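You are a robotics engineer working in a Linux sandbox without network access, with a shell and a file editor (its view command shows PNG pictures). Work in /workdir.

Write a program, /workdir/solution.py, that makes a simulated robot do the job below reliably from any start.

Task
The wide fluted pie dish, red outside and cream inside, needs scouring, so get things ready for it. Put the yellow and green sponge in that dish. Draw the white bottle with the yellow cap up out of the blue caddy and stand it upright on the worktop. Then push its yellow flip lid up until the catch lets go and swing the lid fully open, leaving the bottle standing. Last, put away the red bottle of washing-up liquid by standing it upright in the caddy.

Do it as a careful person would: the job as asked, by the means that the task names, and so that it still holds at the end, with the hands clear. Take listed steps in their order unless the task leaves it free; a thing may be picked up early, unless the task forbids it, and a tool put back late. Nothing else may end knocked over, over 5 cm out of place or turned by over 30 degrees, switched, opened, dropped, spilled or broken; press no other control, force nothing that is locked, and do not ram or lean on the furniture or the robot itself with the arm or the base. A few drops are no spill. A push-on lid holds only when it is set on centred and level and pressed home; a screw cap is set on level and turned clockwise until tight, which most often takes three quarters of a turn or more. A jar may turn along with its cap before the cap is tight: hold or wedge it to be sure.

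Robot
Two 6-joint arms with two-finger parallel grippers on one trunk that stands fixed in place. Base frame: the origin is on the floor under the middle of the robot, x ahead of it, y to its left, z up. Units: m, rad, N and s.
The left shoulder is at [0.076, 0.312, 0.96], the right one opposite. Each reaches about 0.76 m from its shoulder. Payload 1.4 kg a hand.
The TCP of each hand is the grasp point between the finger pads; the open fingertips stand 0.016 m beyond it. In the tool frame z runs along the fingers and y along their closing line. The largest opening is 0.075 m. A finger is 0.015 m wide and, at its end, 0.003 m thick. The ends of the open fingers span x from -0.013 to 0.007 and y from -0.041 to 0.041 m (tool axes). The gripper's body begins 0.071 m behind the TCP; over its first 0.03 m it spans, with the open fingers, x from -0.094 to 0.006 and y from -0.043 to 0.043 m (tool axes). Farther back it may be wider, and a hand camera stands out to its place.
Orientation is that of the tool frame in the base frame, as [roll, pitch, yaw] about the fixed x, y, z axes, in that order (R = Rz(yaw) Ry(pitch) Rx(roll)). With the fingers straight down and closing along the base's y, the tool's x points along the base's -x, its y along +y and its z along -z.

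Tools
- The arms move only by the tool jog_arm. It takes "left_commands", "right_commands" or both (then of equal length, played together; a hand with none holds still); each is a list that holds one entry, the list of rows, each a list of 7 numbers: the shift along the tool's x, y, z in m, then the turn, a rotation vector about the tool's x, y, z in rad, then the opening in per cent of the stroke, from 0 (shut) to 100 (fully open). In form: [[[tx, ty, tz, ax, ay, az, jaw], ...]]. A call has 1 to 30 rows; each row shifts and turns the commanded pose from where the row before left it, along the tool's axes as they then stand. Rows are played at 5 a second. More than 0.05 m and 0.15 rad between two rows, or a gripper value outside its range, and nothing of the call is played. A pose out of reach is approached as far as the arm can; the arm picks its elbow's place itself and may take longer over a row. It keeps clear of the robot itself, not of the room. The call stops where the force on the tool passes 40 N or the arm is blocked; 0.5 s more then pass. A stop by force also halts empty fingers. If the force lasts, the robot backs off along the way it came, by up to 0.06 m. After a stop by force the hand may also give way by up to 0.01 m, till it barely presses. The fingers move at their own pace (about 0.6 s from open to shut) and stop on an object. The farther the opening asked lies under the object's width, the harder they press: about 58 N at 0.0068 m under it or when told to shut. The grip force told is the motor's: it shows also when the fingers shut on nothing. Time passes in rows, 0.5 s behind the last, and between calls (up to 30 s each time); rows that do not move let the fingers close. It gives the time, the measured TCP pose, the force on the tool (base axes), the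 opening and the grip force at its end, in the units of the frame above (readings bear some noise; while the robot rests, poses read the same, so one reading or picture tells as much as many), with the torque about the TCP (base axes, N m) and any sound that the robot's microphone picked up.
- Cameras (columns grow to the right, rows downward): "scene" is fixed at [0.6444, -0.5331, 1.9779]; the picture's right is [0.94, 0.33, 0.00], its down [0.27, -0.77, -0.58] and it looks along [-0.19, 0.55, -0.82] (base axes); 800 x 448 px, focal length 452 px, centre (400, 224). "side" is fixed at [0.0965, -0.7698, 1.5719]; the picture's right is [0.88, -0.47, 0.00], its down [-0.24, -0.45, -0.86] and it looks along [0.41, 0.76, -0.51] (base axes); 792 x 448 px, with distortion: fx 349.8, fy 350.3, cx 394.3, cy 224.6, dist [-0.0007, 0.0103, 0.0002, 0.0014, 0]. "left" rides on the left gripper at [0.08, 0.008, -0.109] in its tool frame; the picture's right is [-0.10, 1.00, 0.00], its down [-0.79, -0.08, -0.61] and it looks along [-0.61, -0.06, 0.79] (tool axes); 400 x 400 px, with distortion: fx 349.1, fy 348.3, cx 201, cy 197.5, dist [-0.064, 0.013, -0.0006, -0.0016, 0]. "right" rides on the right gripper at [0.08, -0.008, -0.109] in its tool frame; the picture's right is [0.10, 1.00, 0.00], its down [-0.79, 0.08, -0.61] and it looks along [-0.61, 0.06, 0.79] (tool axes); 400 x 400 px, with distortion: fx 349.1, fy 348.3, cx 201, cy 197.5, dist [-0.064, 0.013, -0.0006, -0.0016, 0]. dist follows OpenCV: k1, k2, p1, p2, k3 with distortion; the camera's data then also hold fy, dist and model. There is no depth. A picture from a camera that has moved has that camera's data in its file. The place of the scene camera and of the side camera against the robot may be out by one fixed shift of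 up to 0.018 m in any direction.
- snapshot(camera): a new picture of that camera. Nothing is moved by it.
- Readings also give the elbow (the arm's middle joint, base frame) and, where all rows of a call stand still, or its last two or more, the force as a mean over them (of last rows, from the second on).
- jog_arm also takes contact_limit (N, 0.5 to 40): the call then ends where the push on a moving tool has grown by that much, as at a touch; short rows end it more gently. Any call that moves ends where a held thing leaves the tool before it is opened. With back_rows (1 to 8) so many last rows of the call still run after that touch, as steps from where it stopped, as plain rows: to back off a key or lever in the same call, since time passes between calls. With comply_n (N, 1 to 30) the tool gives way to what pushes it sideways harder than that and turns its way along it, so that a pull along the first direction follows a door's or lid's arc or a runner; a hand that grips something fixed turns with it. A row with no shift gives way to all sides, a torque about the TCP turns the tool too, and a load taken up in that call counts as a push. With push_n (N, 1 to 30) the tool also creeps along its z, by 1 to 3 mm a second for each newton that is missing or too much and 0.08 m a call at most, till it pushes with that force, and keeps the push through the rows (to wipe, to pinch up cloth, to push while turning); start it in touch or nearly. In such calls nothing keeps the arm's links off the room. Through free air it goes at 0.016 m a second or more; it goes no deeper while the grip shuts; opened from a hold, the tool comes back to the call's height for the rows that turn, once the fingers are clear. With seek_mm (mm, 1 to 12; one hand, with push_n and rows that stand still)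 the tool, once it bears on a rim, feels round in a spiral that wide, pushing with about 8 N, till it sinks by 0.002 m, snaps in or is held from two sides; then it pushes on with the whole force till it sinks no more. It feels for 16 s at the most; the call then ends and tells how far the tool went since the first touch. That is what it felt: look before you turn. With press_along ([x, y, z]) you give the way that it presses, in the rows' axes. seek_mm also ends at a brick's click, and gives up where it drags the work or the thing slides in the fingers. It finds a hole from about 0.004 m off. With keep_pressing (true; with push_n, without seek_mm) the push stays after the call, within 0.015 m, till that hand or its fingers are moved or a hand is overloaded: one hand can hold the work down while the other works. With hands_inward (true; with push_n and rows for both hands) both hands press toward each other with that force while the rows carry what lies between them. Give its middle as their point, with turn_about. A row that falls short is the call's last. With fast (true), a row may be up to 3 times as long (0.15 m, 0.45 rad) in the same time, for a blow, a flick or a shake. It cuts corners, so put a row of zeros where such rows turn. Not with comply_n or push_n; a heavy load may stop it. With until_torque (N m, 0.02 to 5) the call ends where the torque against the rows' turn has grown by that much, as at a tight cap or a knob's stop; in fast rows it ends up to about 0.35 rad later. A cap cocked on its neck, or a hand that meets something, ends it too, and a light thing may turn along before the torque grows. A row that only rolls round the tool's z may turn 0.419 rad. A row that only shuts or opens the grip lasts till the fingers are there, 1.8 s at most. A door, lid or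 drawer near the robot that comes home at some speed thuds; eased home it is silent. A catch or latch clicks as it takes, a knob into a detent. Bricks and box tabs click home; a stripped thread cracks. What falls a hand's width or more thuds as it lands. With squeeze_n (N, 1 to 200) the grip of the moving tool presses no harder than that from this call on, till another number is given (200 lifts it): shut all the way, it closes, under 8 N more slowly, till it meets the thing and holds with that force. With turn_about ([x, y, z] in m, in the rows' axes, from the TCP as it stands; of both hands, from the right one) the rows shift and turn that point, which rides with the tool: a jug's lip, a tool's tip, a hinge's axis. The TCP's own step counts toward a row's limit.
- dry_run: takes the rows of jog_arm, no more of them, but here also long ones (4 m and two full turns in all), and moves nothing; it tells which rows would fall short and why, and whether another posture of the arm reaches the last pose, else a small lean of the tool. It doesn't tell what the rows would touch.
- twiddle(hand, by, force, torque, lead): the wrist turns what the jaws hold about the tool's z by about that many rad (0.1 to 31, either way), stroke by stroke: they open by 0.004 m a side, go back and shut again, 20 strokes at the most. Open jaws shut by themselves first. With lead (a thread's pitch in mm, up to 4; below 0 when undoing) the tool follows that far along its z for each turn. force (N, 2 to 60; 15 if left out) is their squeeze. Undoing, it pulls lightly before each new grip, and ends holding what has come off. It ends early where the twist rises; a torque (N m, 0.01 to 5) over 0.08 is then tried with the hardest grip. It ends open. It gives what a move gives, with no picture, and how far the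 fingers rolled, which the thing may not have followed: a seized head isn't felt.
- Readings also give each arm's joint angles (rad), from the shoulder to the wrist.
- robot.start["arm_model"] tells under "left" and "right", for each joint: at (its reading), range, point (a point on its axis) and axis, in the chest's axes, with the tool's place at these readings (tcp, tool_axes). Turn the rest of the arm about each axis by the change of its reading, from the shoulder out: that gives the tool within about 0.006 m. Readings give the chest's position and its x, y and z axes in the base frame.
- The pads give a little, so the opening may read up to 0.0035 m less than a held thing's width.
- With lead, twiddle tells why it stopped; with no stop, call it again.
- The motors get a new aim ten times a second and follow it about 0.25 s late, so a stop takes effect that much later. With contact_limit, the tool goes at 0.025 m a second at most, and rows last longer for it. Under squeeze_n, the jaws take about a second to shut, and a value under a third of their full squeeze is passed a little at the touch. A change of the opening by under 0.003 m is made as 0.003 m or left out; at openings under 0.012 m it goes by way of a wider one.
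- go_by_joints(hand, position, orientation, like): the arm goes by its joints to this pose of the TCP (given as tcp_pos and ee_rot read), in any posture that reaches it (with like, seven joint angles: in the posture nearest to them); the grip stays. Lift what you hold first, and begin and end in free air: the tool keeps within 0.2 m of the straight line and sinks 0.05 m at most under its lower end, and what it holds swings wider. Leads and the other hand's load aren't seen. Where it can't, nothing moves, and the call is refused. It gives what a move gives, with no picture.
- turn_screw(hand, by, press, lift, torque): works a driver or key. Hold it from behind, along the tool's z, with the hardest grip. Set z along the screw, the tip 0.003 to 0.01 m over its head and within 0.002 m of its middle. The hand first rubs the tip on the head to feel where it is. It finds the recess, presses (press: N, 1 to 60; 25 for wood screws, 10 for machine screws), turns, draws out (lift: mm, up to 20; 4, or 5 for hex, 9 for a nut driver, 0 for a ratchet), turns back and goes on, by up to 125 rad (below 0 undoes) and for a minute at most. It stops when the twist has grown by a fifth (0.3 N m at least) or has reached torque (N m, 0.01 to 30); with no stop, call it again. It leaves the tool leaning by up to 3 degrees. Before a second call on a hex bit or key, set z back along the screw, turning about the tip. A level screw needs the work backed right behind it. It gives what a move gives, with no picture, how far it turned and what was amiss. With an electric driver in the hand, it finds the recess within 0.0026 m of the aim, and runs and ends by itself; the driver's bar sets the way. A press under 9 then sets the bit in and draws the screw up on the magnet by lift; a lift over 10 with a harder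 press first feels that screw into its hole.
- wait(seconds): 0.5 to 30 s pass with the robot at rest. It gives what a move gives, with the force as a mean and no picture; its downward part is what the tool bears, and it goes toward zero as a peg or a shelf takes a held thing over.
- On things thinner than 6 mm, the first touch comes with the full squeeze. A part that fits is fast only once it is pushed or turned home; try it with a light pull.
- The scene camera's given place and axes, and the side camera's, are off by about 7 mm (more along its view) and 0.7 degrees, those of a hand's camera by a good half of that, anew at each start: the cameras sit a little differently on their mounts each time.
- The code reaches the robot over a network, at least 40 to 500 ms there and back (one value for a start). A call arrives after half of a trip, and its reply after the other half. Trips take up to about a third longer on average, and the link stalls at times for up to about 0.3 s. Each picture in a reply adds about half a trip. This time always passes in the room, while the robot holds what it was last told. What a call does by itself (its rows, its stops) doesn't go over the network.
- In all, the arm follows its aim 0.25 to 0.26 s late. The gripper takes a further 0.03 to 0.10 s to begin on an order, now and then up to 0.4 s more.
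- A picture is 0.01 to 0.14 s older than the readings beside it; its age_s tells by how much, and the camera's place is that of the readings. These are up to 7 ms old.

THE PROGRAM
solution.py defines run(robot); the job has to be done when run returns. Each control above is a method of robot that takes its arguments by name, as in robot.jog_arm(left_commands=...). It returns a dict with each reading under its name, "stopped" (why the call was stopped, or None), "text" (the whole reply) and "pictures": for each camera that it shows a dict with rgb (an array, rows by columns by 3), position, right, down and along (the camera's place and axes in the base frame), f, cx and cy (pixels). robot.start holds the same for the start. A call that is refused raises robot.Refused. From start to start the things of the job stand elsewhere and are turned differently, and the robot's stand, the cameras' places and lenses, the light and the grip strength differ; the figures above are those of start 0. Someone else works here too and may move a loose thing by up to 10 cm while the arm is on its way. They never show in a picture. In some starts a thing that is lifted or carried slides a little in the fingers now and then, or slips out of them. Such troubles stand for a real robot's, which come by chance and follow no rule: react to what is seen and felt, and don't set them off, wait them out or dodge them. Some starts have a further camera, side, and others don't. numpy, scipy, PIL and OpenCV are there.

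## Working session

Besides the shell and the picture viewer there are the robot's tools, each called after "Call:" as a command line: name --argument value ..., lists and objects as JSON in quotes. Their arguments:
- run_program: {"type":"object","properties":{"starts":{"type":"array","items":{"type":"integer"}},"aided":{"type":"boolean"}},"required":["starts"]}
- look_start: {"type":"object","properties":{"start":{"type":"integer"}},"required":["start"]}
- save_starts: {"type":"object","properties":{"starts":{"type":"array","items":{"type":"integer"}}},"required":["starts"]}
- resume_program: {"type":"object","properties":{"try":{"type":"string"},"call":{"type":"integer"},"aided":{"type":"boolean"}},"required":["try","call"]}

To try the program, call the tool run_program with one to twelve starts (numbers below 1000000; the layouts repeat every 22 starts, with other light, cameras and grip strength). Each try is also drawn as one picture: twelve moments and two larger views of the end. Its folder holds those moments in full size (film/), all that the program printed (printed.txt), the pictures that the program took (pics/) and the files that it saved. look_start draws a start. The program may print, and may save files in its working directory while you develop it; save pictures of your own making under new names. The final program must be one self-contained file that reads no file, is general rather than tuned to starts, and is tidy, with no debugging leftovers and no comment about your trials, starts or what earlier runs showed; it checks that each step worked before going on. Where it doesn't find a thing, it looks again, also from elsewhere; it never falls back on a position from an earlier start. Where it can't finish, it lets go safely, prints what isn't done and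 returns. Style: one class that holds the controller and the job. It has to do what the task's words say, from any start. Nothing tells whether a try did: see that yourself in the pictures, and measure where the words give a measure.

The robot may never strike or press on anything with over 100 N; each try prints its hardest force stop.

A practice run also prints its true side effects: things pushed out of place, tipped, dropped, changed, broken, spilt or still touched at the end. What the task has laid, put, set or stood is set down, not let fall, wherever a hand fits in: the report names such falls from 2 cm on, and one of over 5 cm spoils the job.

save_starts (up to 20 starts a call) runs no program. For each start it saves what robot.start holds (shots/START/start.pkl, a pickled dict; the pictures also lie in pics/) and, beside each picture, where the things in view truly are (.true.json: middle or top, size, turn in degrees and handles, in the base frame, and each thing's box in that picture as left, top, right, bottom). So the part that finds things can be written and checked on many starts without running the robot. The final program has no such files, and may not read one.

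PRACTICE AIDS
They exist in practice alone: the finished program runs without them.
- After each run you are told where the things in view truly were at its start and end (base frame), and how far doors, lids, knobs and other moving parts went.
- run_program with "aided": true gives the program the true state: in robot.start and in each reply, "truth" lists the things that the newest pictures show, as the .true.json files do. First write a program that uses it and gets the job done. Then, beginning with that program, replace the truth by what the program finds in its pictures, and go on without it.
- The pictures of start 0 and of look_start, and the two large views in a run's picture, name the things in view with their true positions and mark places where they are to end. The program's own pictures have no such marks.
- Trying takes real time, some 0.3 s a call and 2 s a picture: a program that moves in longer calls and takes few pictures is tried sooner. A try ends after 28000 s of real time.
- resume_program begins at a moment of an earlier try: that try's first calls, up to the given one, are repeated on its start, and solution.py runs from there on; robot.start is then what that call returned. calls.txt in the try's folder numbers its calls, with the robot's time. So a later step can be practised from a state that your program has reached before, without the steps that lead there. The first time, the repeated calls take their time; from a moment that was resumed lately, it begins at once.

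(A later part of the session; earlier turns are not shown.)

```bash
cd /workdir && sed -n 860,1240p solution.py
```

```text
        goals = np.atleast_2d(goals)
        if slack(goals).min() < -0.02:
            raise RuntimeError(f'a pose is out of reach of the {hand} arm')
        forces = np.linspace(force if free else arm.force, force, len(goals) + 1)[1:]
        aims, before = [], self.joints(hand)
        for goal, give in zip(goals, yielding(hand, goals, forces, arm.spot)):
            moves = abs(goal - before) > 0.002
            arm.sense, before = np.where(moves, np.sign(goal - before), arm.sense), np.where(moves, goal, before)
            aims.append(np.clip(goal - give + arm.sense * arm.model[:6] + arm.model[6:12], LOWEST, HIGHEST))
        arm.goal, arm.force = goals[-1], force
        if arm.holds and force[2] < -HEAVY:
            for aim in corners_of(aims):
                self.go(hand, forward(hand, aim)[0])
                self.check_stop(hand)
        else:
            poses = [arm.aim, *forward(hand, np.array(aims))[0]]
            rows, arm.aim = [*rows_through(poses), np.zeros(6)], poses[-1]
            for first in range(0, len(rows), 30):
                self.jog(hand, rows[first:first + 30])
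        if arm.holds and not self.grips(hand):
            raise RuntimeError(f'the {arm.holds} has left the {hand} hand')
        if free:
            self.learn(hand)

    def forget(self, hand):
        """Start the arm's model afresh: each joint's friction and steady offset, and the weight in the hand."""
        arm = self.arms[hand]
        arm.model, arm.doubt = np.r_[FRICTION, np.zeros(7)], np.diag(np.r_[0.6 * FRICTION, 0.3 * FRICTION, 0] ** 2)

    def learn(self, hand):
        """Kalman step on the arm's model, from how far the resting joints stand off their aims."""
        arm, joints = self.arms[hand], self.joints(hand)
        rows = np.c_[np.diag(arm.sense), np.eye(6), -yielding(hand, joints, -UP, arm.spot)]
        arm.doubt += np.diag(np.r_[0.08 * FRICTION, 0.15 * FRICTION, 0] ** 2)
        gain = arm.doubt @ rows.T @ np.linalg.inv(rows @ arm.doubt @ rows.T + np.diag((0.3 * FRICTION) ** 2))
        arm.model += gain @ np.clip(inverse(hand, arm.aim) - joints - rows @ arm.model, -0.05, 0.05)
        arm.doubt -= gain @ rows @ arm.doubt

    def bear(self, hand, weight):
        """Tell the arm's model what the hand is expected to bear from now on."""
        arm = self.arms[hand]
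        arm.doubt[12, :] = arm.doubt[:, 12] = 0
        arm.model[12], arm.doubt[12, 12] = weight, (0.15 * weight) ** 2

    def line(self, hand, pose, step=0.025, force=None):
        """Move the tool straight to a pose, slowing down at the end."""
        start = self.target(hand)
        way = np.linalg.norm((pose - start)[:3, 3]) + 0.2 * np.linalg.norm(turn_between(start, pose))
        poses = straight(start, pose, 4 * (int(way / step) + 1))
        self.play(hand, inverse(hand, poses[[*range(2, len(poses), 4), -1]]), force)

    def swing(self, hand, *postures, step=0.11):
        """Move the joints evenly through these postures."""
        corners = np.array([self.arms[hand].goal, *postures])
        ways = np.r_[0, np.cumsum(abs(np.diff(corners, axis=0)).max(1) + 1e-6)]
        stops = np.linspace(0, ways[-1], int(ways[-1] / step) + 2)[1:]
        self.play(hand, np.transpose([np.interp(stops, ways, angles) for angles in corners.T]))

    def settle(self, hand, within):
        """In free air, aim again until the tool reads where it should be."""
        for _ in range(2):
            if np.linalg.norm(self.miss(hand)) > within:
                self.play(hand, self.arms[hand].goal)
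        if np.linalg.norm(self.miss(hand)) > 4 * within:
            raise RuntimeError(f'something is in the way of the {hand} arm')

    def jaws(self, hand, opening, squeeze=200):
        self.arms[hand].jaw = 100 * opening / STROKE
        self.jog(hand, np.zeros((3, 6)), squeeze_n=squeeze)

    def travel(self, hand, pose):
        """Move to a pose by a way that keeps clear of the things and of the other arm, and that keeps a held bottle
        upright, low and over the worktop."""
        arm, other = self.arms[hand], OTHER[hand]
        start, end, laden = arm.goal, inverse(hand, pose), arm.holds in BOTTLES
        blocks, opening = self.blocks(hand, self.things, arm.holds), self.gap(hand)
        centres, radii = arm_balls(other, self.joints(other), self.gap(other))
        other_arm = centres + arm.offset - self.arms[other].offset, radii

        def corners(detours):
            return np.linspace(start, end, 4) + np.pad(detours.reshape(-1, 2, 6), ((0, 0), (1, 1), (0, 0)))

        def along(detours, count):
            return np.linspace(corners(detours)[:, :-1], corners(detours)[:, 1:], count + 1)[1:]

        def margins(joints):
            """The room to the things, to the other arm and to the limits of arm and load."""
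            things, limits = self.clearances(hand, joints, opening, blocks, arm.model[12])
            if arm.holds:
                load = forward(hand, joints)[0] @ np.linalg.inv(arm.grip)
                things = np.minimum(things, self.load_margin(hand, self.thing(arm.holds), load, blocks + FURNITURE))
                if laden:
                    limits = np.minimum(limits, 0.2 * (25 * DEG - np.arccos(np.clip(load[..., 2, 2], -1, 1))))
            return np.stack([things, apart(arm_balls(hand, joints, opening), other_arm), limits], -1)

        def cost(detours):
            joints, lengths = along(detours, 9), np.linalg.norm(np.diff(corners(detours), axis=1), axis=2)
            toll = crowding(margins(joints) - BERTHS - [0.012 * laden, 0, 0]).sum(-1) + 0.2
            if laden:
                foot = (forward(hand, joints)[0] @ np.linalg.inv(arm.grip))[..., :3, 3]
                toll += 5 * abs(foot[..., 2] - TOP - 0.05) + 25 * np.maximum(EDGE + 0.05 - foot[..., 0], 0)
            return (lengths * toll.mean(0)).sum(1)

        detours = np.zeros((1, 12))
        for enough, spread in ((0.025, 0.3), (0.0, 0.6), (-0.02, 1.0)):
            if (margins(along(detours, 20)) - BERTHS).min() < enough:
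                found, least = minimise(cost, [(-spread, spread)] * 12, self.random, rounds=24, size=50)
                detours = found[None] if least < cost(detours)[0] else detours
        margin = margins(along(detours, 20)).min(-1)
        if margin.min() < min(0, margin[0, 0, 0] - 0.003, margin[-1, 0, -1] - 0.003):
            raise RuntimeError(f'there is no clear way for the {hand} arm')
        self.swing(hand, *corners(detours)[0, 1:], step=0.07 if arm.holds else 0.11)

    def park(self, hand):
        if abs(self.arms[hand].goal - inverse(hand, facing(hand))).max() > 0.01:
            self.travel(hand, facing(hand))

    # ---- looking

    def picture(self, camera):
        return self.robot.snapshot(camera=camera)['pictures'][camera]

    def calibrate(self, hand, picture):
        """Find how the hand's camera sits on its mount from where it shows the open fingertips; tell if it does."""
        pose, view = self.pose(hand), make_view(picture)
        view.position, view.axes = (view.position - pose[:3, 3]) @ pose[:3, :3], view.axes @ pose[:3, :3]
        tips, steps = [piece('dark', FINGERTIP), piece('dark', FINGERTIP * MIRROR)], np.arange(-0.009, 0.0091, 0.0015)
        _, state = search(view, tips, np.zeros((1, 6)), mesh(steps, steps, steps) @ view.axes, 0.0015)
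        state, support = fit(view, tips, state, np.zeros(6), [0.006] * 3 + [0.008] * 3)
        if support > 0.5:
            self.arms[hand].mount = state
        return support > 0.5

    def hand_view(self, hand):
        view, pose = make_view(self.picture(hand)), self.pose(hand)
        mend = pose @ np.linalg.inv(pose @ frame_of(self.arms[hand].mount))
        view.position, view.axes = carried(mend, view.position[None])[0], view.axes @ mend[:3, :3].T
        for other in BASE:
            finger, shift = FINGER + [0, (self.gap(other) - STROKE) / 2, 0], self.shift(hand) - self.shift(other)
            for part in (finger, finger * MIRROR, PALM):
                points = carried(self.pose(other), part) + shift[:3]
                if other == hand or ((points - view.position) @ view.axes[2]).min() > 0.01:
                    hide(view, points)
        view.clear = cv2.erode(view.clear, np.ones((5, 5), np.uint8))
        return view

    def shift(self, hand):
        """What to add to a state to have it in terms of one arm's readings."""
        return np.r_[self.arms[hand].offset, 0, 0, 0]

    def known(self, hand, name):
        return self.things[name] + self.shift(hand)

    def held_state(self, hand):
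        """State of the held thing, going by the arm's readings."""
        pose = self.pose(hand) @ np.linalg.inv(self.arms[hand].grip)
        return np.r_[state_of(pose)[:4], np.cross(UP, pose[:3, 2])[:2]] - self.shift(hand)

    def put(self, name, state):
        """Take a thing as resting on whatever is under this state."""
        self.things[name] = np.r_[state[:4], 0, 0]
        self.things[name][2] = TOP + SITES[self.site_of(name)].floor

    def site_of(self, name):
        """What a thing stands on."""
        x, y, _ = abs(carried(np.linalg.inv(frame_of(self.things['caddy'])), self.things[name][None, :3])[0])
        if x < 0.18 and y < 0.13:
            return 'caddy'
        return 'dish' if distance(self.things[name], self.things['dish']) < 0.12 else 'worktop'

    def thing(self, name):
        return posture(name, self.tilts[name], self.lid)

    def screened(self, view, name, wholly=False):
        """The view without the bottles that may hide a thing; wholly, without all that may be taken for a bottle."""
        view = SimpleNamespace(**{**vars(view), 'clear': view.clear.copy()})
        states = {other: state for other, state in self.things.items() if other not in self.unsure}
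        states.update({arm.holds: self.held_state(hand) for hand, arm in self.arms.items() if arm.holds})
        depth = distance(self.things[name], view.position) if name in BOTTLES and name in self.things else np.inf
        for other, state in states.items():
            behind = distance(state, view.position) > depth
            if other != name and (other in BOTTLES and not behind or wholly and other != 'caddy'):
                for block in self.thing(other).blocks:
                    hide(view, placed(state, around(block, view.error)))
        return view

    def recognise(self, view, name, finder, tilts):
        """A thing's state and tilt in a picture, or None. If it doesn't show where it was, it is sought farther off,
        at each of these tilts."""
        guess, rest = self.things.get(name), self.screened(view, name, name in BOTTLES)
        if guess is None:
            found = [(finder(rest, self.thing(name), np.array([EDGE + 0.27, -0.05, TOP, -np.pi / 2, 0, 0]), 0.65), 0)]
        else:
            found = [(finder(view, self.thing(name), guess, 0.12), self.tilts[name])]
            if found[0][0] is None or distance(found[0][0], guess) > 0.03:
                found.append((finder(view, self.thing(name), guess, 0.02), self.tilts[name]))
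                found += [(finder(rest, posture(name, tilt, self.lid), guess, 0.26), tilt) for tilt in tilts]
        rated = [(coverage(view, posture(name, tilt, self.lid).shape, state) * (0.8 if tilt else 1), state, tilt)
                 for state, tilt in found if state is not None]
        return best(rated)[1:] if rated else None

    def survey(self, at_rest=False):
        """Look for changes with the scene camera. Gives the farthest that anything is off its expected place."""
        view = make_view(self.picture('scene'))
        disc = ring(1, 1, 0, count=12) @ view.axes
        for hand, arm in self.arms.items():
            for centre, radius in zip(*arm_balls(hand, self.joints(hand), self.gap(hand))):
                hide(view, centre - arm.offset + (radius + 0.008) * disc)
        held = {arm.holds: hand for hand, arm in self.arms.items()}
        names = sorted(BOTTLES, key=lambda name: distance(self.things.get(name, view.position), view.position))
        return max(self.follow(held[name], view) if name in held else self.check(name, view, at_rest)
                   for name in [*names, 'caddy', 'dish', 'sponge'])

    def check(self, name, view, at_rest):
        """Bring a thing up to date with the scene camera's view, and give how far it has moved. If that shows it as
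        before, it stays as it is known, since a hand's camera may have seen it better."""
        view, thing, before = self.screened(view, name), self.thing(name), self.shown.get(name)
        due = at_rest and (name in self.unsure or in_sight(view, thing.shape, self.things[name]) > 0.5)
        found = self.recognise(view, name, find, thing.tilts if due else [])
        if found and (before is None or found[1] != before[1] or has_moved(view, thing, before[0], found[0])):
            way = distance(self.things.get(name, found[0]), found[0])
            self.shown[name], self.things[name], self.tilts[name] = found, found[0].copy(), found[1]
            self.unsure.discard(name)
            return way
        if before and due and not found and is_gone(view, thing.shape, before[0]):
            self.doubt(name)
        return 0.0

    def doubt(self, name):
        """Take a thing's place as unknown until any camera shows it."""
        self.unsure.add(name)
        self.shown.pop(name, None)

    def follow(self, hand, view):
        """Keep track of the held thing, and give how far off the scene camera shows it. Only the red bottle shows
        well enough in the hand to correct the arm's offset by it, and only across the line of sight."""
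        arm, name, state = self.arms[hand], self.arms[hand].holds, self.held_state(hand)
        seen = find(view, self.thing(name), state, 0.05) if name == 'red bottle' else None
        across = unit(np.cross(UP, state[:3] - view.position))
        off = 0.0 if seen is None else np.clip((state - seen)[:3] @ across, -0.02, 0.02)
        arm.offset = arm.offset + off * across
        self.put(name, self.held_state(hand))
        return abs(off)

    def look_for(self, name):
        """Search the worktop for a thing with the hands' cameras, beginning toward where it was."""
        last = self.things.get(name, np.array([EDGE + 0.1, -0.2]))
        looks = [(hand, inward * angle * DEG) for hand, inward in (('right', 1), ('left', -1)) for angle in (0, 25, 50)]
        height, pitch = (0.22, 35 * DEG) if name in BOTTLES else (0.16, 60 * DEG)
        for hand, heading in sorted(looks, key=lambda look: distance(BASE[look[0]] + 0.45 * level(look[1]), last)):
            self.travel(hand, facing(hand, 0.26, height, pitch, heading))
            view = self.hand_view(hand)
            view.position, view.error = view.position - self.arms[hand].offset, 0.025
            found = self.recognise(self.screened(view, name), name, find_by_hand, THINGS[name].tilts)
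            if found:
                self.things[name], self.tilts[name] = found
                self.unsure.discard(name)
            self.park(hand)
            if found:
                return
        self.doubt(name)
        self.vain_searches += 1
        raise RuntimeError(f'the {name} is nowhere to be seen')

    def take_stock(self):
        """With the hands out of the way, find where everything is."""
        self.survey(at_rest=True)
        for name in sorted(self.unsure):
            self.look_for(name)
        for name in ('sponge', *BOTTLES):
            self.put(name, self.things[name])
        if self.border is None:
            self.border = min(state[1] for state in self.things.values()) - 0.14

    def register(self):
        """Tie the scene camera to the arms by a look at a bottle from above, where nothing is in the way."""
        self.survey(at_rest=True)
        hand, name = ('right', 'red bottle') if 'red bottle' in self.things else ('left', 'white bottle')
        if name in self.unsure:
            self.look_for(name)
        cap = self.things[name][:3] + THINGS[name].height * UP
        heading = np.arctan2(*(cap - BASE[hand])[[1, 0]])
        self.travel(hand, reaching(cap, pointing(heading, 45 * DEG), (-0.02, 0, 0.12)))
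        self.sight(hand, name, 0.08)
        self.park(hand)
        self.arms[OTHER[hand]].offset = self.usual_offset = self.arms[hand].offset * [1, 1, 0]

    def sight(self, hand, name, reach, height=None):
        """Look at a thing with a hand's camera and correct that arm's offset by it, as far as that is plausible, and
        the thing's state by the rest. Gives by how much the thing's state has changed for that arm."""
        arm, thing, guess, view = self.arms[hand], self.thing(name), self.known(hand, name), self.hand_view(hand)
        any_lid = name == 'white bottle' and self.lid_pushes > 0
        shapes = [white_bottle(angle) for angle in LID_ANGLES] if any_lid else [thing.shape]
        yaws = thing.yaws if reach > 0.03 and name == 'sponge' else [0]
        state, quality = locate(view, shapes, thing.height, guess, yaws, reach)
        if quality < 0.14 or np.linalg.norm((state - guess)[:3]) > 1.5 * reach + 0.01:
            self.unsure.add(name)
            raise RuntimeError(f'the {hand} camera does not show the {name} where it should be')
        self.unsure.discard(name)
        if any_lid:
            self.lid = lid_angle(view, state)
        arm.lean = np.r_[state[4:], 0]
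        state[:3] += np.cross(arm.lean, UP) * ((height or thing.height) - thing.height)
        arm.offset = arm.offset + (state - guess)[:3]
        if self.usual_offset is not None:
            arm.offset = np.clip(arm.offset, self.usual_offset - DRIFT, self.usual_offset + DRIFT)
        self.things[name] = np.r_[state[:4], 0, 0] - self.shift(hand)
        return (state - guess)[:4]

    # ---- planning; a world maps the things' names to their states, or to stacks of states that they may come to have

    def blocks(self, hand, world, without=None):
        """What an arm has to keep clear of on the worktop."""
        found = [(world[name], block) for name in world if name != without for block in self.thing(name).blocks]
        if self.border is not None:
            found.append((np.array([EDGE + 1, self.border - 1, 0, 0, 0, 0]), [0.97, 1, 0.001, 0.09, 0, 0]))
        return [(state + self.shift(hand), block) for state, block in found]

    def clearances(self, hand, joints, opening, blocks, weight=0.0, first=0):
        """How clear the arm is of the blocks and, from its first ball on, of the furniture; and of its own limits."""
        centres, radii = arm_balls(hand, joints, opening)
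        centres = centres - self.arms[hand].offset * UP
        aims = joints - yielding(hand, joints, -weight * UP) if weight else joints
        return (np.minimum(room(centres, radii, blocks), room(centres[..., first:, :], radii[first:], FURNITURE)),
                np.minimum(0.15 * slack(aims), spare_reach(aims)))

    def margin(self, *arm_and_blocks):
        return np.minimum(*self.clearances(*arm_and_blocks))

    def load_margin(self, hand, thing, poses, blocks):
        return room(carried(poses, thing.hull) - self.arms[hand].offset * UP, 0.0, blocks)

    def handling_margins(self, hand, thing, blocks, pose, laden):
        """Margins of the open hand on its way to or from a pose on a thing, and of poses in which it carries that."""
        empty = np.stack([backed(pose, way) for way in (0, 0.045, 0.1)])
        return [*self.margin(hand, inverse(hand, empty), STROKE, blocks, 0, FINGERS),
                *self.margin(hand, inverse(hand, laden), thing.width, blocks, thing.weight, FINGERS)]

    def lid_margins(self, world, choice):
        left, right = (world['white bottle'] + self.shift(hand) for hand in ('left', 'right'))
        holds = inverse('left', np.stack([backed(holding(left, choice), way) for way in (0, 0.06, 0.125)]))
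        touches = [([0, -0.085, 0.21], 0.0), ([0, -0.02, 0.26], 0.0), lid_arc(0.0), lid_arc(165 * DEG)]
        flips = inverse('right', np.stack([touching(right, choice, *touch) for touch in touches]))
        centres, radii = arm_balls('left', holds[0], STROKE)
        return [*self.margin('left', holds, STROKE, self.blocks('left', world, 'white bottle')),
                *self.margin('right', flips, 0.0, self.blocks('right', world, 'white bottle')),
                *apart(arm_balls('right', flips, 0.0), (centres + (right - left)[..., None, :3], radii))]

    def access(self, world, name):
        """The most room that either hand has to take a bottle, from whichever side."""
        rooms = []
        for hand in BASE:
            choices = mesh(np.arange(-60, 61, 30) * DEG, [0], [0], [0])
            poses = grip_on(self.thing(name), world[name][..., None, :] + self.shift(hand), choices)
            blocks = [(state[..., None, :], block) for state, block in self.blocks(hand, world, name)]
            rooms.append(self.margin(hand, inverse(hand, poses), STROKE, blocks).max(-1))
        return np.maximum(*rooms)

    def origin(self, hand, world, site):
        """A site's state for one arm. The arm's own readings tell best where the worktop ends."""
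        return world[site] + self.shift(hand) if site in world else (self.shift(hand) + TOP) * np.eye(6)[2]

    def rate_legs(self, legs, choices):
        """Margins and dislike of choices for carrying things leg by leg; a leg is (thing, hand, site)."""
        world, sites, margins, dislike = dict(self.things), {}, [], 0
        for (name, hand, site), choice in zip(legs, np.split(choices, len(legs), 1)):
            thing, state = self.thing(name), world[name] + self.shift(hand)
            blocks, grip = self.blocks(hand, world, name), self.arms[hand].grip
            if sites or self.arms[hand].holds != name:
                pose, lift = grip_on(thing, state, choice[:, :4]), SITES[sites.get(name, self.site_of(name))].lift
                laden = np.stack([shifted(pose, part * lift * UP) for part in (0.5, 1)])
                margins += self.handling_margins(hand, thing, blocks, pose, laden)
                grip = held_as(thing, state, choice[:, :4])
            hover, end = landing(name, site, self.origin(hand, world, site), grip, choice[:, 4:])
            descent = np.linspace(hover, end, 4)
            margins += self.handling_margins(hand, thing, blocks, end @ grip, descent @ grip)
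            margins += [*self.load_margin(hand, thing, descent, blocks)]
            world[name], sites[name] = state_of(end) - self.shift(hand), site
            if site == 'worktop':
                margins.append(self.load_margin(hand, thing, end, solid(blocks)) - 0.02)
                if name == 'white bottle':
```

```bash
cd /workdir && sed -n 1240,1550p solution.py
```

```text
                if name == 'white bottle':
                    margins += self.lid_margins(world, np.tile(np.mean(LID_CHOICES, 1), (len(choice), 1)))
                    margins.append(self.access(world, 'red bottle') - 0.005)
            _, _, roll, off, x, y, lean, short, _ = choice.T
            dislike = dislike + (roll / 0.35) ** 2 + (off / 0.05) ** 2 + (lean / 0.7) ** 2 + short
            dislike = dislike + {'dish': (x * x + y * y) / 0.06 ** 2, 'caddy': (x / 0.15) ** 2}.get(site, 0)
        return margins, dislike

    def choose(self, rate, bounds):
        """The choice with the most room and the least dislike, with its cost and its least margin."""
        def cost(choices):
            margins, dislike = rate(choices)
            return crowding(np.array(margins)).sum(0) + dislike

        choice, least = minimise(cost, bounds, self.random, rounds=2 * len(bounds) + 4)
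        return SimpleNamespace(choice=choice, cost=least, margin=np.min(rate(choice[None])[0]))

    def plan(self, *legs):
        """The best choice for these legs: for each, the grip as in grip_on, then the place as in landing."""
        bounds = [bound for name, _, site in legs
                  for bound in [HEADINGS, *THINGS[name].grips, *SITES[site].bounds, HEADINGS]]
        plan = self.choose(lambda choices: self.rate_legs(legs, choices), bounds)
        plan.legs = legs
        return plan

    def best_plan(self, name, site, aside=()):
        """Plan to bring a thing to a site: straight, or else after setting it or another thing down elsewhere."""
        plans = [self.plan((name, hand, site)) for hand in BASE]
        if max(plan.margin for plan in plans) < 0.012:
            plans += [self.plan((first, hand, 'worktop'), (name, then, site))
                      for first in (name, *aside) for hand in BASE for then in BASE]
        plan = min(plans, key=lambda plan: plan.cost + 0.7 * len(plan.legs))
        if plan.margin < 0:
            raise RuntimeError(f'there is no room to move the {name}')
        return plan

    # ---- handling

    def close_in(self, hand, name, pose_on, near=0.045, height=None):
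        """Bring the open hand to a pose on a thing, which pose_on gives from its state, looking again on the way."""
        arm = self.arms[hand]

        def wanted():
            pose = pose_on(self.known(hand, name))
            ahead = unit(np.cross(pose[:3, 1], UP))
            return frame(pose[:3, 3], turn(ahead * (arm.lean @ ahead)) @ pose[:3, :3])

        arm.lean = np.zeros(3)
        self.travel(hand, backed(wanted(), near + 0.05))
        self.alarms = self.alarms + 1 if self.survey() > 0.025 * (1 + self.alarms) else 0
        if self.alarms:
            raise RuntimeError('something has been moved')
        change = self.sight(hand, name, 0.06, height)
        if np.linalg.norm(change[:2]) > 0.06 or abs(change[3]) > 25 * DEG:
            raise RuntimeError(f'the {name} is not as it was expected')
        for _ in range(4):
            self.line(hand, backed(wanted(), near))
            self.sight(hand, name, 0.025, height)
            off = (np.linalg.inv(backed(wanted(), near)) @ self.pose(hand))[:3, 3]
            if np.linalg.norm(off) < 0.008 and abs(off[1]) < 0.0025:
                break
        self.line(hand, wanted(), 0.012, np.zeros(3))
        if np.linalg.norm(self.miss(hand)[:2]) > 0.012:
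            raise RuntimeError(f'the {hand} hand does not get to the {name}')

    def shut_on(self, hand, name, width, squeeze):
        self.doubt(name)
        self.jaws(hand, 0, squeeze)
        if abs(self.gap(hand) - width) > 0.3 * width:
            raise RuntimeError(f'the {hand} hand has missed the {name}')

    def pick_up(self, plan):
        name, hand, _ = plan.legs[0]
        arm, thing, choice = self.arms[hand], self.thing(name), plan.choice[:4]
        if name == 'sponge':
            choice[0] = nearest(choice[0], self.things[name][3])
        self.close_in(hand, name, lambda state: grip_on(thing, state, choice))
        self.shut_on(hand, name, thing.width, thing.squeeze)
        start, state = self.target(hand), self.known(hand, name)
        arm.holds, arm.grip = name, held_as(thing, state, choice) @ np.linalg.inv(grip_on(thing, state, choice)) @ start
        arm.spot = carried(np.linalg.inv(arm.grip), thing.middle * UP[None])[0]
        self.bear(hand, thing.weight)
        self.line(hand, shifted(start, 0.025 * UP), 0.005, -thing.weight * UP)
        self.learn(hand)
        self.line(hand, shifted(start, SITES[self.site_of(name)].lift * UP), 0.015)

    def set_down(self, legs):
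        """Carry what is held to the first leg's site and stand it there."""
        name, hand, site = legs[0]
        arm = self.arms[hand]
        self.survey()
        for _ in range(3):
            plan = self.plan(*legs)
            if plan.margin < -0.003:
                raise RuntimeError(f'there is no room to set the {name} down')
            hover, end = landing(name, site, self.origin(hand, self.things, site), arm.grip, plan.choice[4:9])
            self.travel(hand, hover @ arm.grip)
            if self.survey() < 0.008:
                break
        self.settle(hand, 0.004)
        for pose in straight(hover, end, 6)[[1, 4]]:
            self.line(hand, pose @ arm.grip, 0.012, arm.force)
            if self.miss(hand)[2] > 0.025:
                self.line(hand, hover @ arm.grip, 0.015, arm.force)
                raise RuntimeError(f'the {name} has met something on its way down')
        self.lower(hand, end @ arm.grip)
        self.let_go(hand)

    def lower(self, hand, pose):
        """Ease the hand down to a pose and a little beyond, and hand the load over to what it has met."""
        self.line(hand, shifted(pose, -0.015 * UP), 0.006, 0.6 * self.arms[hand].force)
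        self.line(hand, shifted(self.target(hand), self.miss(hand) * UP), 0.006, np.zeros(3))

    def let_go(self, hand):
        """Open the hand, draw it back, look whether what it had has stayed there, and park it."""
        arm, name, had = self.arms[hand], self.arms[hand].holds, self.grips(hand)
        if name:
            self.put(name, self.held_state(hand))
        arm.holds = arm.grip = None
        self.bear(hand, 0.0)
        self.jaws(hand, STROKE)
        if 'sponge' in self.things and np.linalg.norm(self.pose(hand)[:3, 3] - self.known(hand, 'sponge')[:3]) < 0.055:
            self.attempt(self.leave_sponge, hand)
        elif self.target(hand)[0, 3] > EDGE - 0.04 and self.attempt(self.draw_back, hand) and had:
            self.attempt(self.sight, hand, name, 0.025)
        self.park(hand)

    def draw_back(self, hand):
        """Draw the open hand back along its fingers, as far as there is room."""
        ways = np.linspace(0, 0.09, 7)
        poses = backed(self.target(hand), ways[:, None])
        margins = self.margin(hand, inverse(hand, poses), STROKE, self.blocks(hand, self.things), 0, FINGERS)
        self.line(hand, poses[np.argmax(np.minimum(margins, 0.02) + 0.1 * ways)], 0.015)

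    def leave_sponge(self, hand):
        """The sponge barely fits the open hand and may catch on a fingertip, so the shoulder alone lifts the hand
        straight off it. If it has come along all the same, the hand goes back, centres it and tries again."""
        arm, place = self.arms[hand], self.pose(hand)
        rise = -0.036 / distance(place[:3, 3], BASE[hand]) * np.eye(6)[1]
        for again in (False, True, True):
            if again:
                self.line(hand, place, 0.01, np.zeros(3))
                self.jaws(hand, 0, THINGS['sponge'].squeeze)
                self.jaws(hand, STROKE)
            arm.goal, arm.sense = self.joints(hand), np.zeros(6)
            self.swing(hand, arm.goal + rise, step=0.015)
            self.line(hand, backed(place, 0.07), 0.015)
            if self.attempt(self.sight, hand, 'sponge', 0.012) or not self.sponge_clings(hand):
                return

    def sponge_clings(self, hand):
        """Whether the hand's camera shows the sponge's colours right by a fingertip."""
        view, near = self.hand_view(hand), FINGERTIP[3] + mesh(*[[-0.007, 0.007]] * 3)
        shown = np.maximum(colour(view, 'green')[1], colour(view, 'yellow')[1]) * view.clear
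        tips = [area(view, np.zeros(6), carried(self.pose(hand), points)) for points in (near, near * MIRROR)]
        return (shown * np.maximum(*tips)).sum() > 100

    def bring(self, name, site, aside=()):
        """Take a thing one leg further on its way to a site."""
        plan = self.best_plan(name, site, aside)
        self.legs = plan.legs
        self.pick_up(plan)
        self.set_down(plan.legs)

    # ---- the flip lid

    def lid_is_open(self):
        """Whether the lid has been swung to its stop and shows there. The more often the stop has been felt, the
        more of a difference is put down to the picture."""
        return self.lid_swings > 0 and self.lid > max(155 - 10 * self.lid_swings, 125) * DEG

    def open_lid(self):
        """Hold the white bottle with the left hand, and pop its lid and swing it open with the right fingertips."""
        name = 'white bottle'
        plan = self.choose(lambda choices: (self.lid_margins(self.things, choices), lid_dislike(choices)), LID_CHOICES)
        if plan.margin < 0.003:
            return self.bring(name, 'worktop', ['red bottle'])

        def touch(*point_and_pitch):
            self.things[name][3] = np.arctan2(-self.pose('left')[0, 1], self.pose('left')[1, 1])
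            return touching(self.known('right', name), plan.choice, *point_and_pitch)

        self.close_in('left', name, lambda state: holding(state, plan.choice), 0.075, plan.choice[0])
        self.shut_on('left', name, 0.046, THINGS[name].squeeze)
        self.jaws('right', 0)
        self.arms['right'].spot = np.array(NAIL)
        self.travel('right', touch([0, -0.085, 0.21]))
        self.sight('right', name, 0.05)
        for _ in range(5):
            if self.lid_is_open():
                break
            if self.lid < 15 * DEG:
                self.pop_lid(touch)
            else:
                self.swing_lid(touch)
            self.line('right', touch([0, -0.055, 0.21]))
            self.sight('right', name, 0.012)
        self.line('right', touch([0, -0.085, 0.22]))
        self.park('right')
        self.jaws('right', STROKE)
        self.let_go('left')

    def pop_lid(self, touch):
        """Set the fingertips against the collar under the tab and push up, harder and harder, until they come free."""
        for _ in range(3):
            self.line('right', touch([0, -0.033, 0.199]), 0.012)
            self.settle('right', 0.002)
            if np.linalg.norm(self.sight('right', 'white bottle', 0.012)[:3]) < 0.004:
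                break
        arm, ahead, push = self.arms['right'], self.target('right')[:3, 2], 12 if self.lid_pushes else 9.5
        self.line('right', touch([0, -0.019, 0.199]), 0.005, -1.5 * ahead)
        self.lid_pushes += 1
        goals = [inverse('right', touch([0, -0.018, 0.204]))] * 20
        self.attempt(self.play, 'right', goals, -push * UP - (1.5 + 0.2 * push) * ahead)
        arm.goal, arm.force = self.joints('right'), np.zeros(3)
        self.line('right', shifted(self.pose('right'), -0.035 * ahead), force=np.zeros(3))

    def swing_lid(self, touch):
        """Reach under the raised lid and follow its arc until its stop holds the fingers back."""
        angles = np.linspace(np.clip(self.lid - 25 * DEG, 8 * DEG, 25 * DEG), 165 * DEG, 18)
        point, pitch = lid_arc(angles[0])
        self.line('right', touch(point - [0, 0.012, 0], pitch), 0.01)
        self.play('right', [inverse('right', touch(*lid_arc(angle))) for angle in angles], np.zeros(3))
        for angle in (178 * DEG, 191 * DEG):
            if self.miss('right')[2] < 0.009:
                self.line('right', touch(*lid_arc(angle)), force=np.zeros(3))
        self.lid_swings += 1
        self.line('right', touch([0, 0.01, 0.255], 25 * DEG), 0.012)
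        self.line('right', touch([0, -0.04, 0.24]))

    # ---- the job

    def get_ready(self):
        calibrated = {hand: self.calibrate(hand, self.robot.start['pictures'][hand]) for hand in BASE}
        for hand in BASE:
            self.line(hand, frame([EDGE - 0.09, self.pose(hand)[1, 3], 1.0], pointing(0.0, 80 * DEG)))
            if not calibrated[hand]:
                self.swing(hand, inverse(hand, facing(hand)), inverse(hand, facing(hand, 0.26, 0.34, -10 * DEG)))
                self.calibrate(hand, self.picture(hand))
            self.swing(hand, inverse(hand, facing(hand)))

    def steps_left(self):
        """The steps that are not known to be done, each with its action."""
        sure = set(THINGS) - self.unsure if len(self.things) == len(THINGS) else ()
        sites = {name: self.site_of(name) for name in sure}
        steps = [
            ('put the sponge in the dish', lambda: self.bring('sponge', 'dish', ['red bottle']),
             sites.get('sponge') == 'dish' and distance(self.things['sponge'], self.things['dish']) < 0.065),
            ('stand the white bottle on the worktop', lambda: self.bring('white bottle', 'worktop', ['red bottle']),
             sites.get('white bottle') == 'worktop'),
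            ('open the flip lid', self.open_lid, self.lid_is_open()),
            ('stand the red bottle in the caddy', lambda: self.bring('red bottle', 'caddy'),
             sites.get('red bottle') == 'caddy')]
        return [(text, action) for text, action, done in steps if not done]

    def work(self):
        """See how things stand and do the first step that is left, until none is."""
        if self.usual_offset is None:
            self.register()
        self.take_stock()
        for _ in range(10):
            steps = self.steps_left()
            if not steps:
                return
            text, action = steps[0]
            print('Next:', text)
            action()
            self.take_stock()

    def recover(self, failures):
        """After a mishap, draw back the empty hands and set down what is still held: where it was to go; if that
        fails, anywhere on the worktop; and if that fails too, right where it is."""
        for hand in ('right', 'left'):
            if not self.grips(hand):
                self.relax(hand)
                self.forget(hand)
                self.let_go(hand)
        for hand, arm in self.arms.items():
            if arm.holds and failures < 3:
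                self.attempt(self.line, hand, shifted(self.target(hand), 0.02 * UP))
                self.set_down([(arm.holds, hand, 'worktop')] if failures else self.legs)
            elif arm.holds:
                height = (self.target(hand) @ np.linalg.inv(arm.grip))[2, 3] - arm.offset[2] - TOP
                self.attempt(self.lower, hand, shifted(self.target(hand), -height * UP))
                self.let_go(hand)

    def attempt(self, action, *arguments):
        """Run an action; tells if it went through."""
        try:
            action(*arguments)
        except Exception as trouble:
            print('Trouble:', trouble)
            return False
        return True

    def run(self):
        self.attempt(self.get_ready)
        for _ in range(15):
            if self.attempt(self.work):
                break
            if not any(self.attempt(self.recover, count) for count in range(5)) or self.vain_searches > 2:
                break
        steps = [text for text, _ in self.steps_left()]
        print('Not done: ' + '; '.join(steps) if steps else 'The job is done.')


def run(robot):
    Job(robot).run()
```

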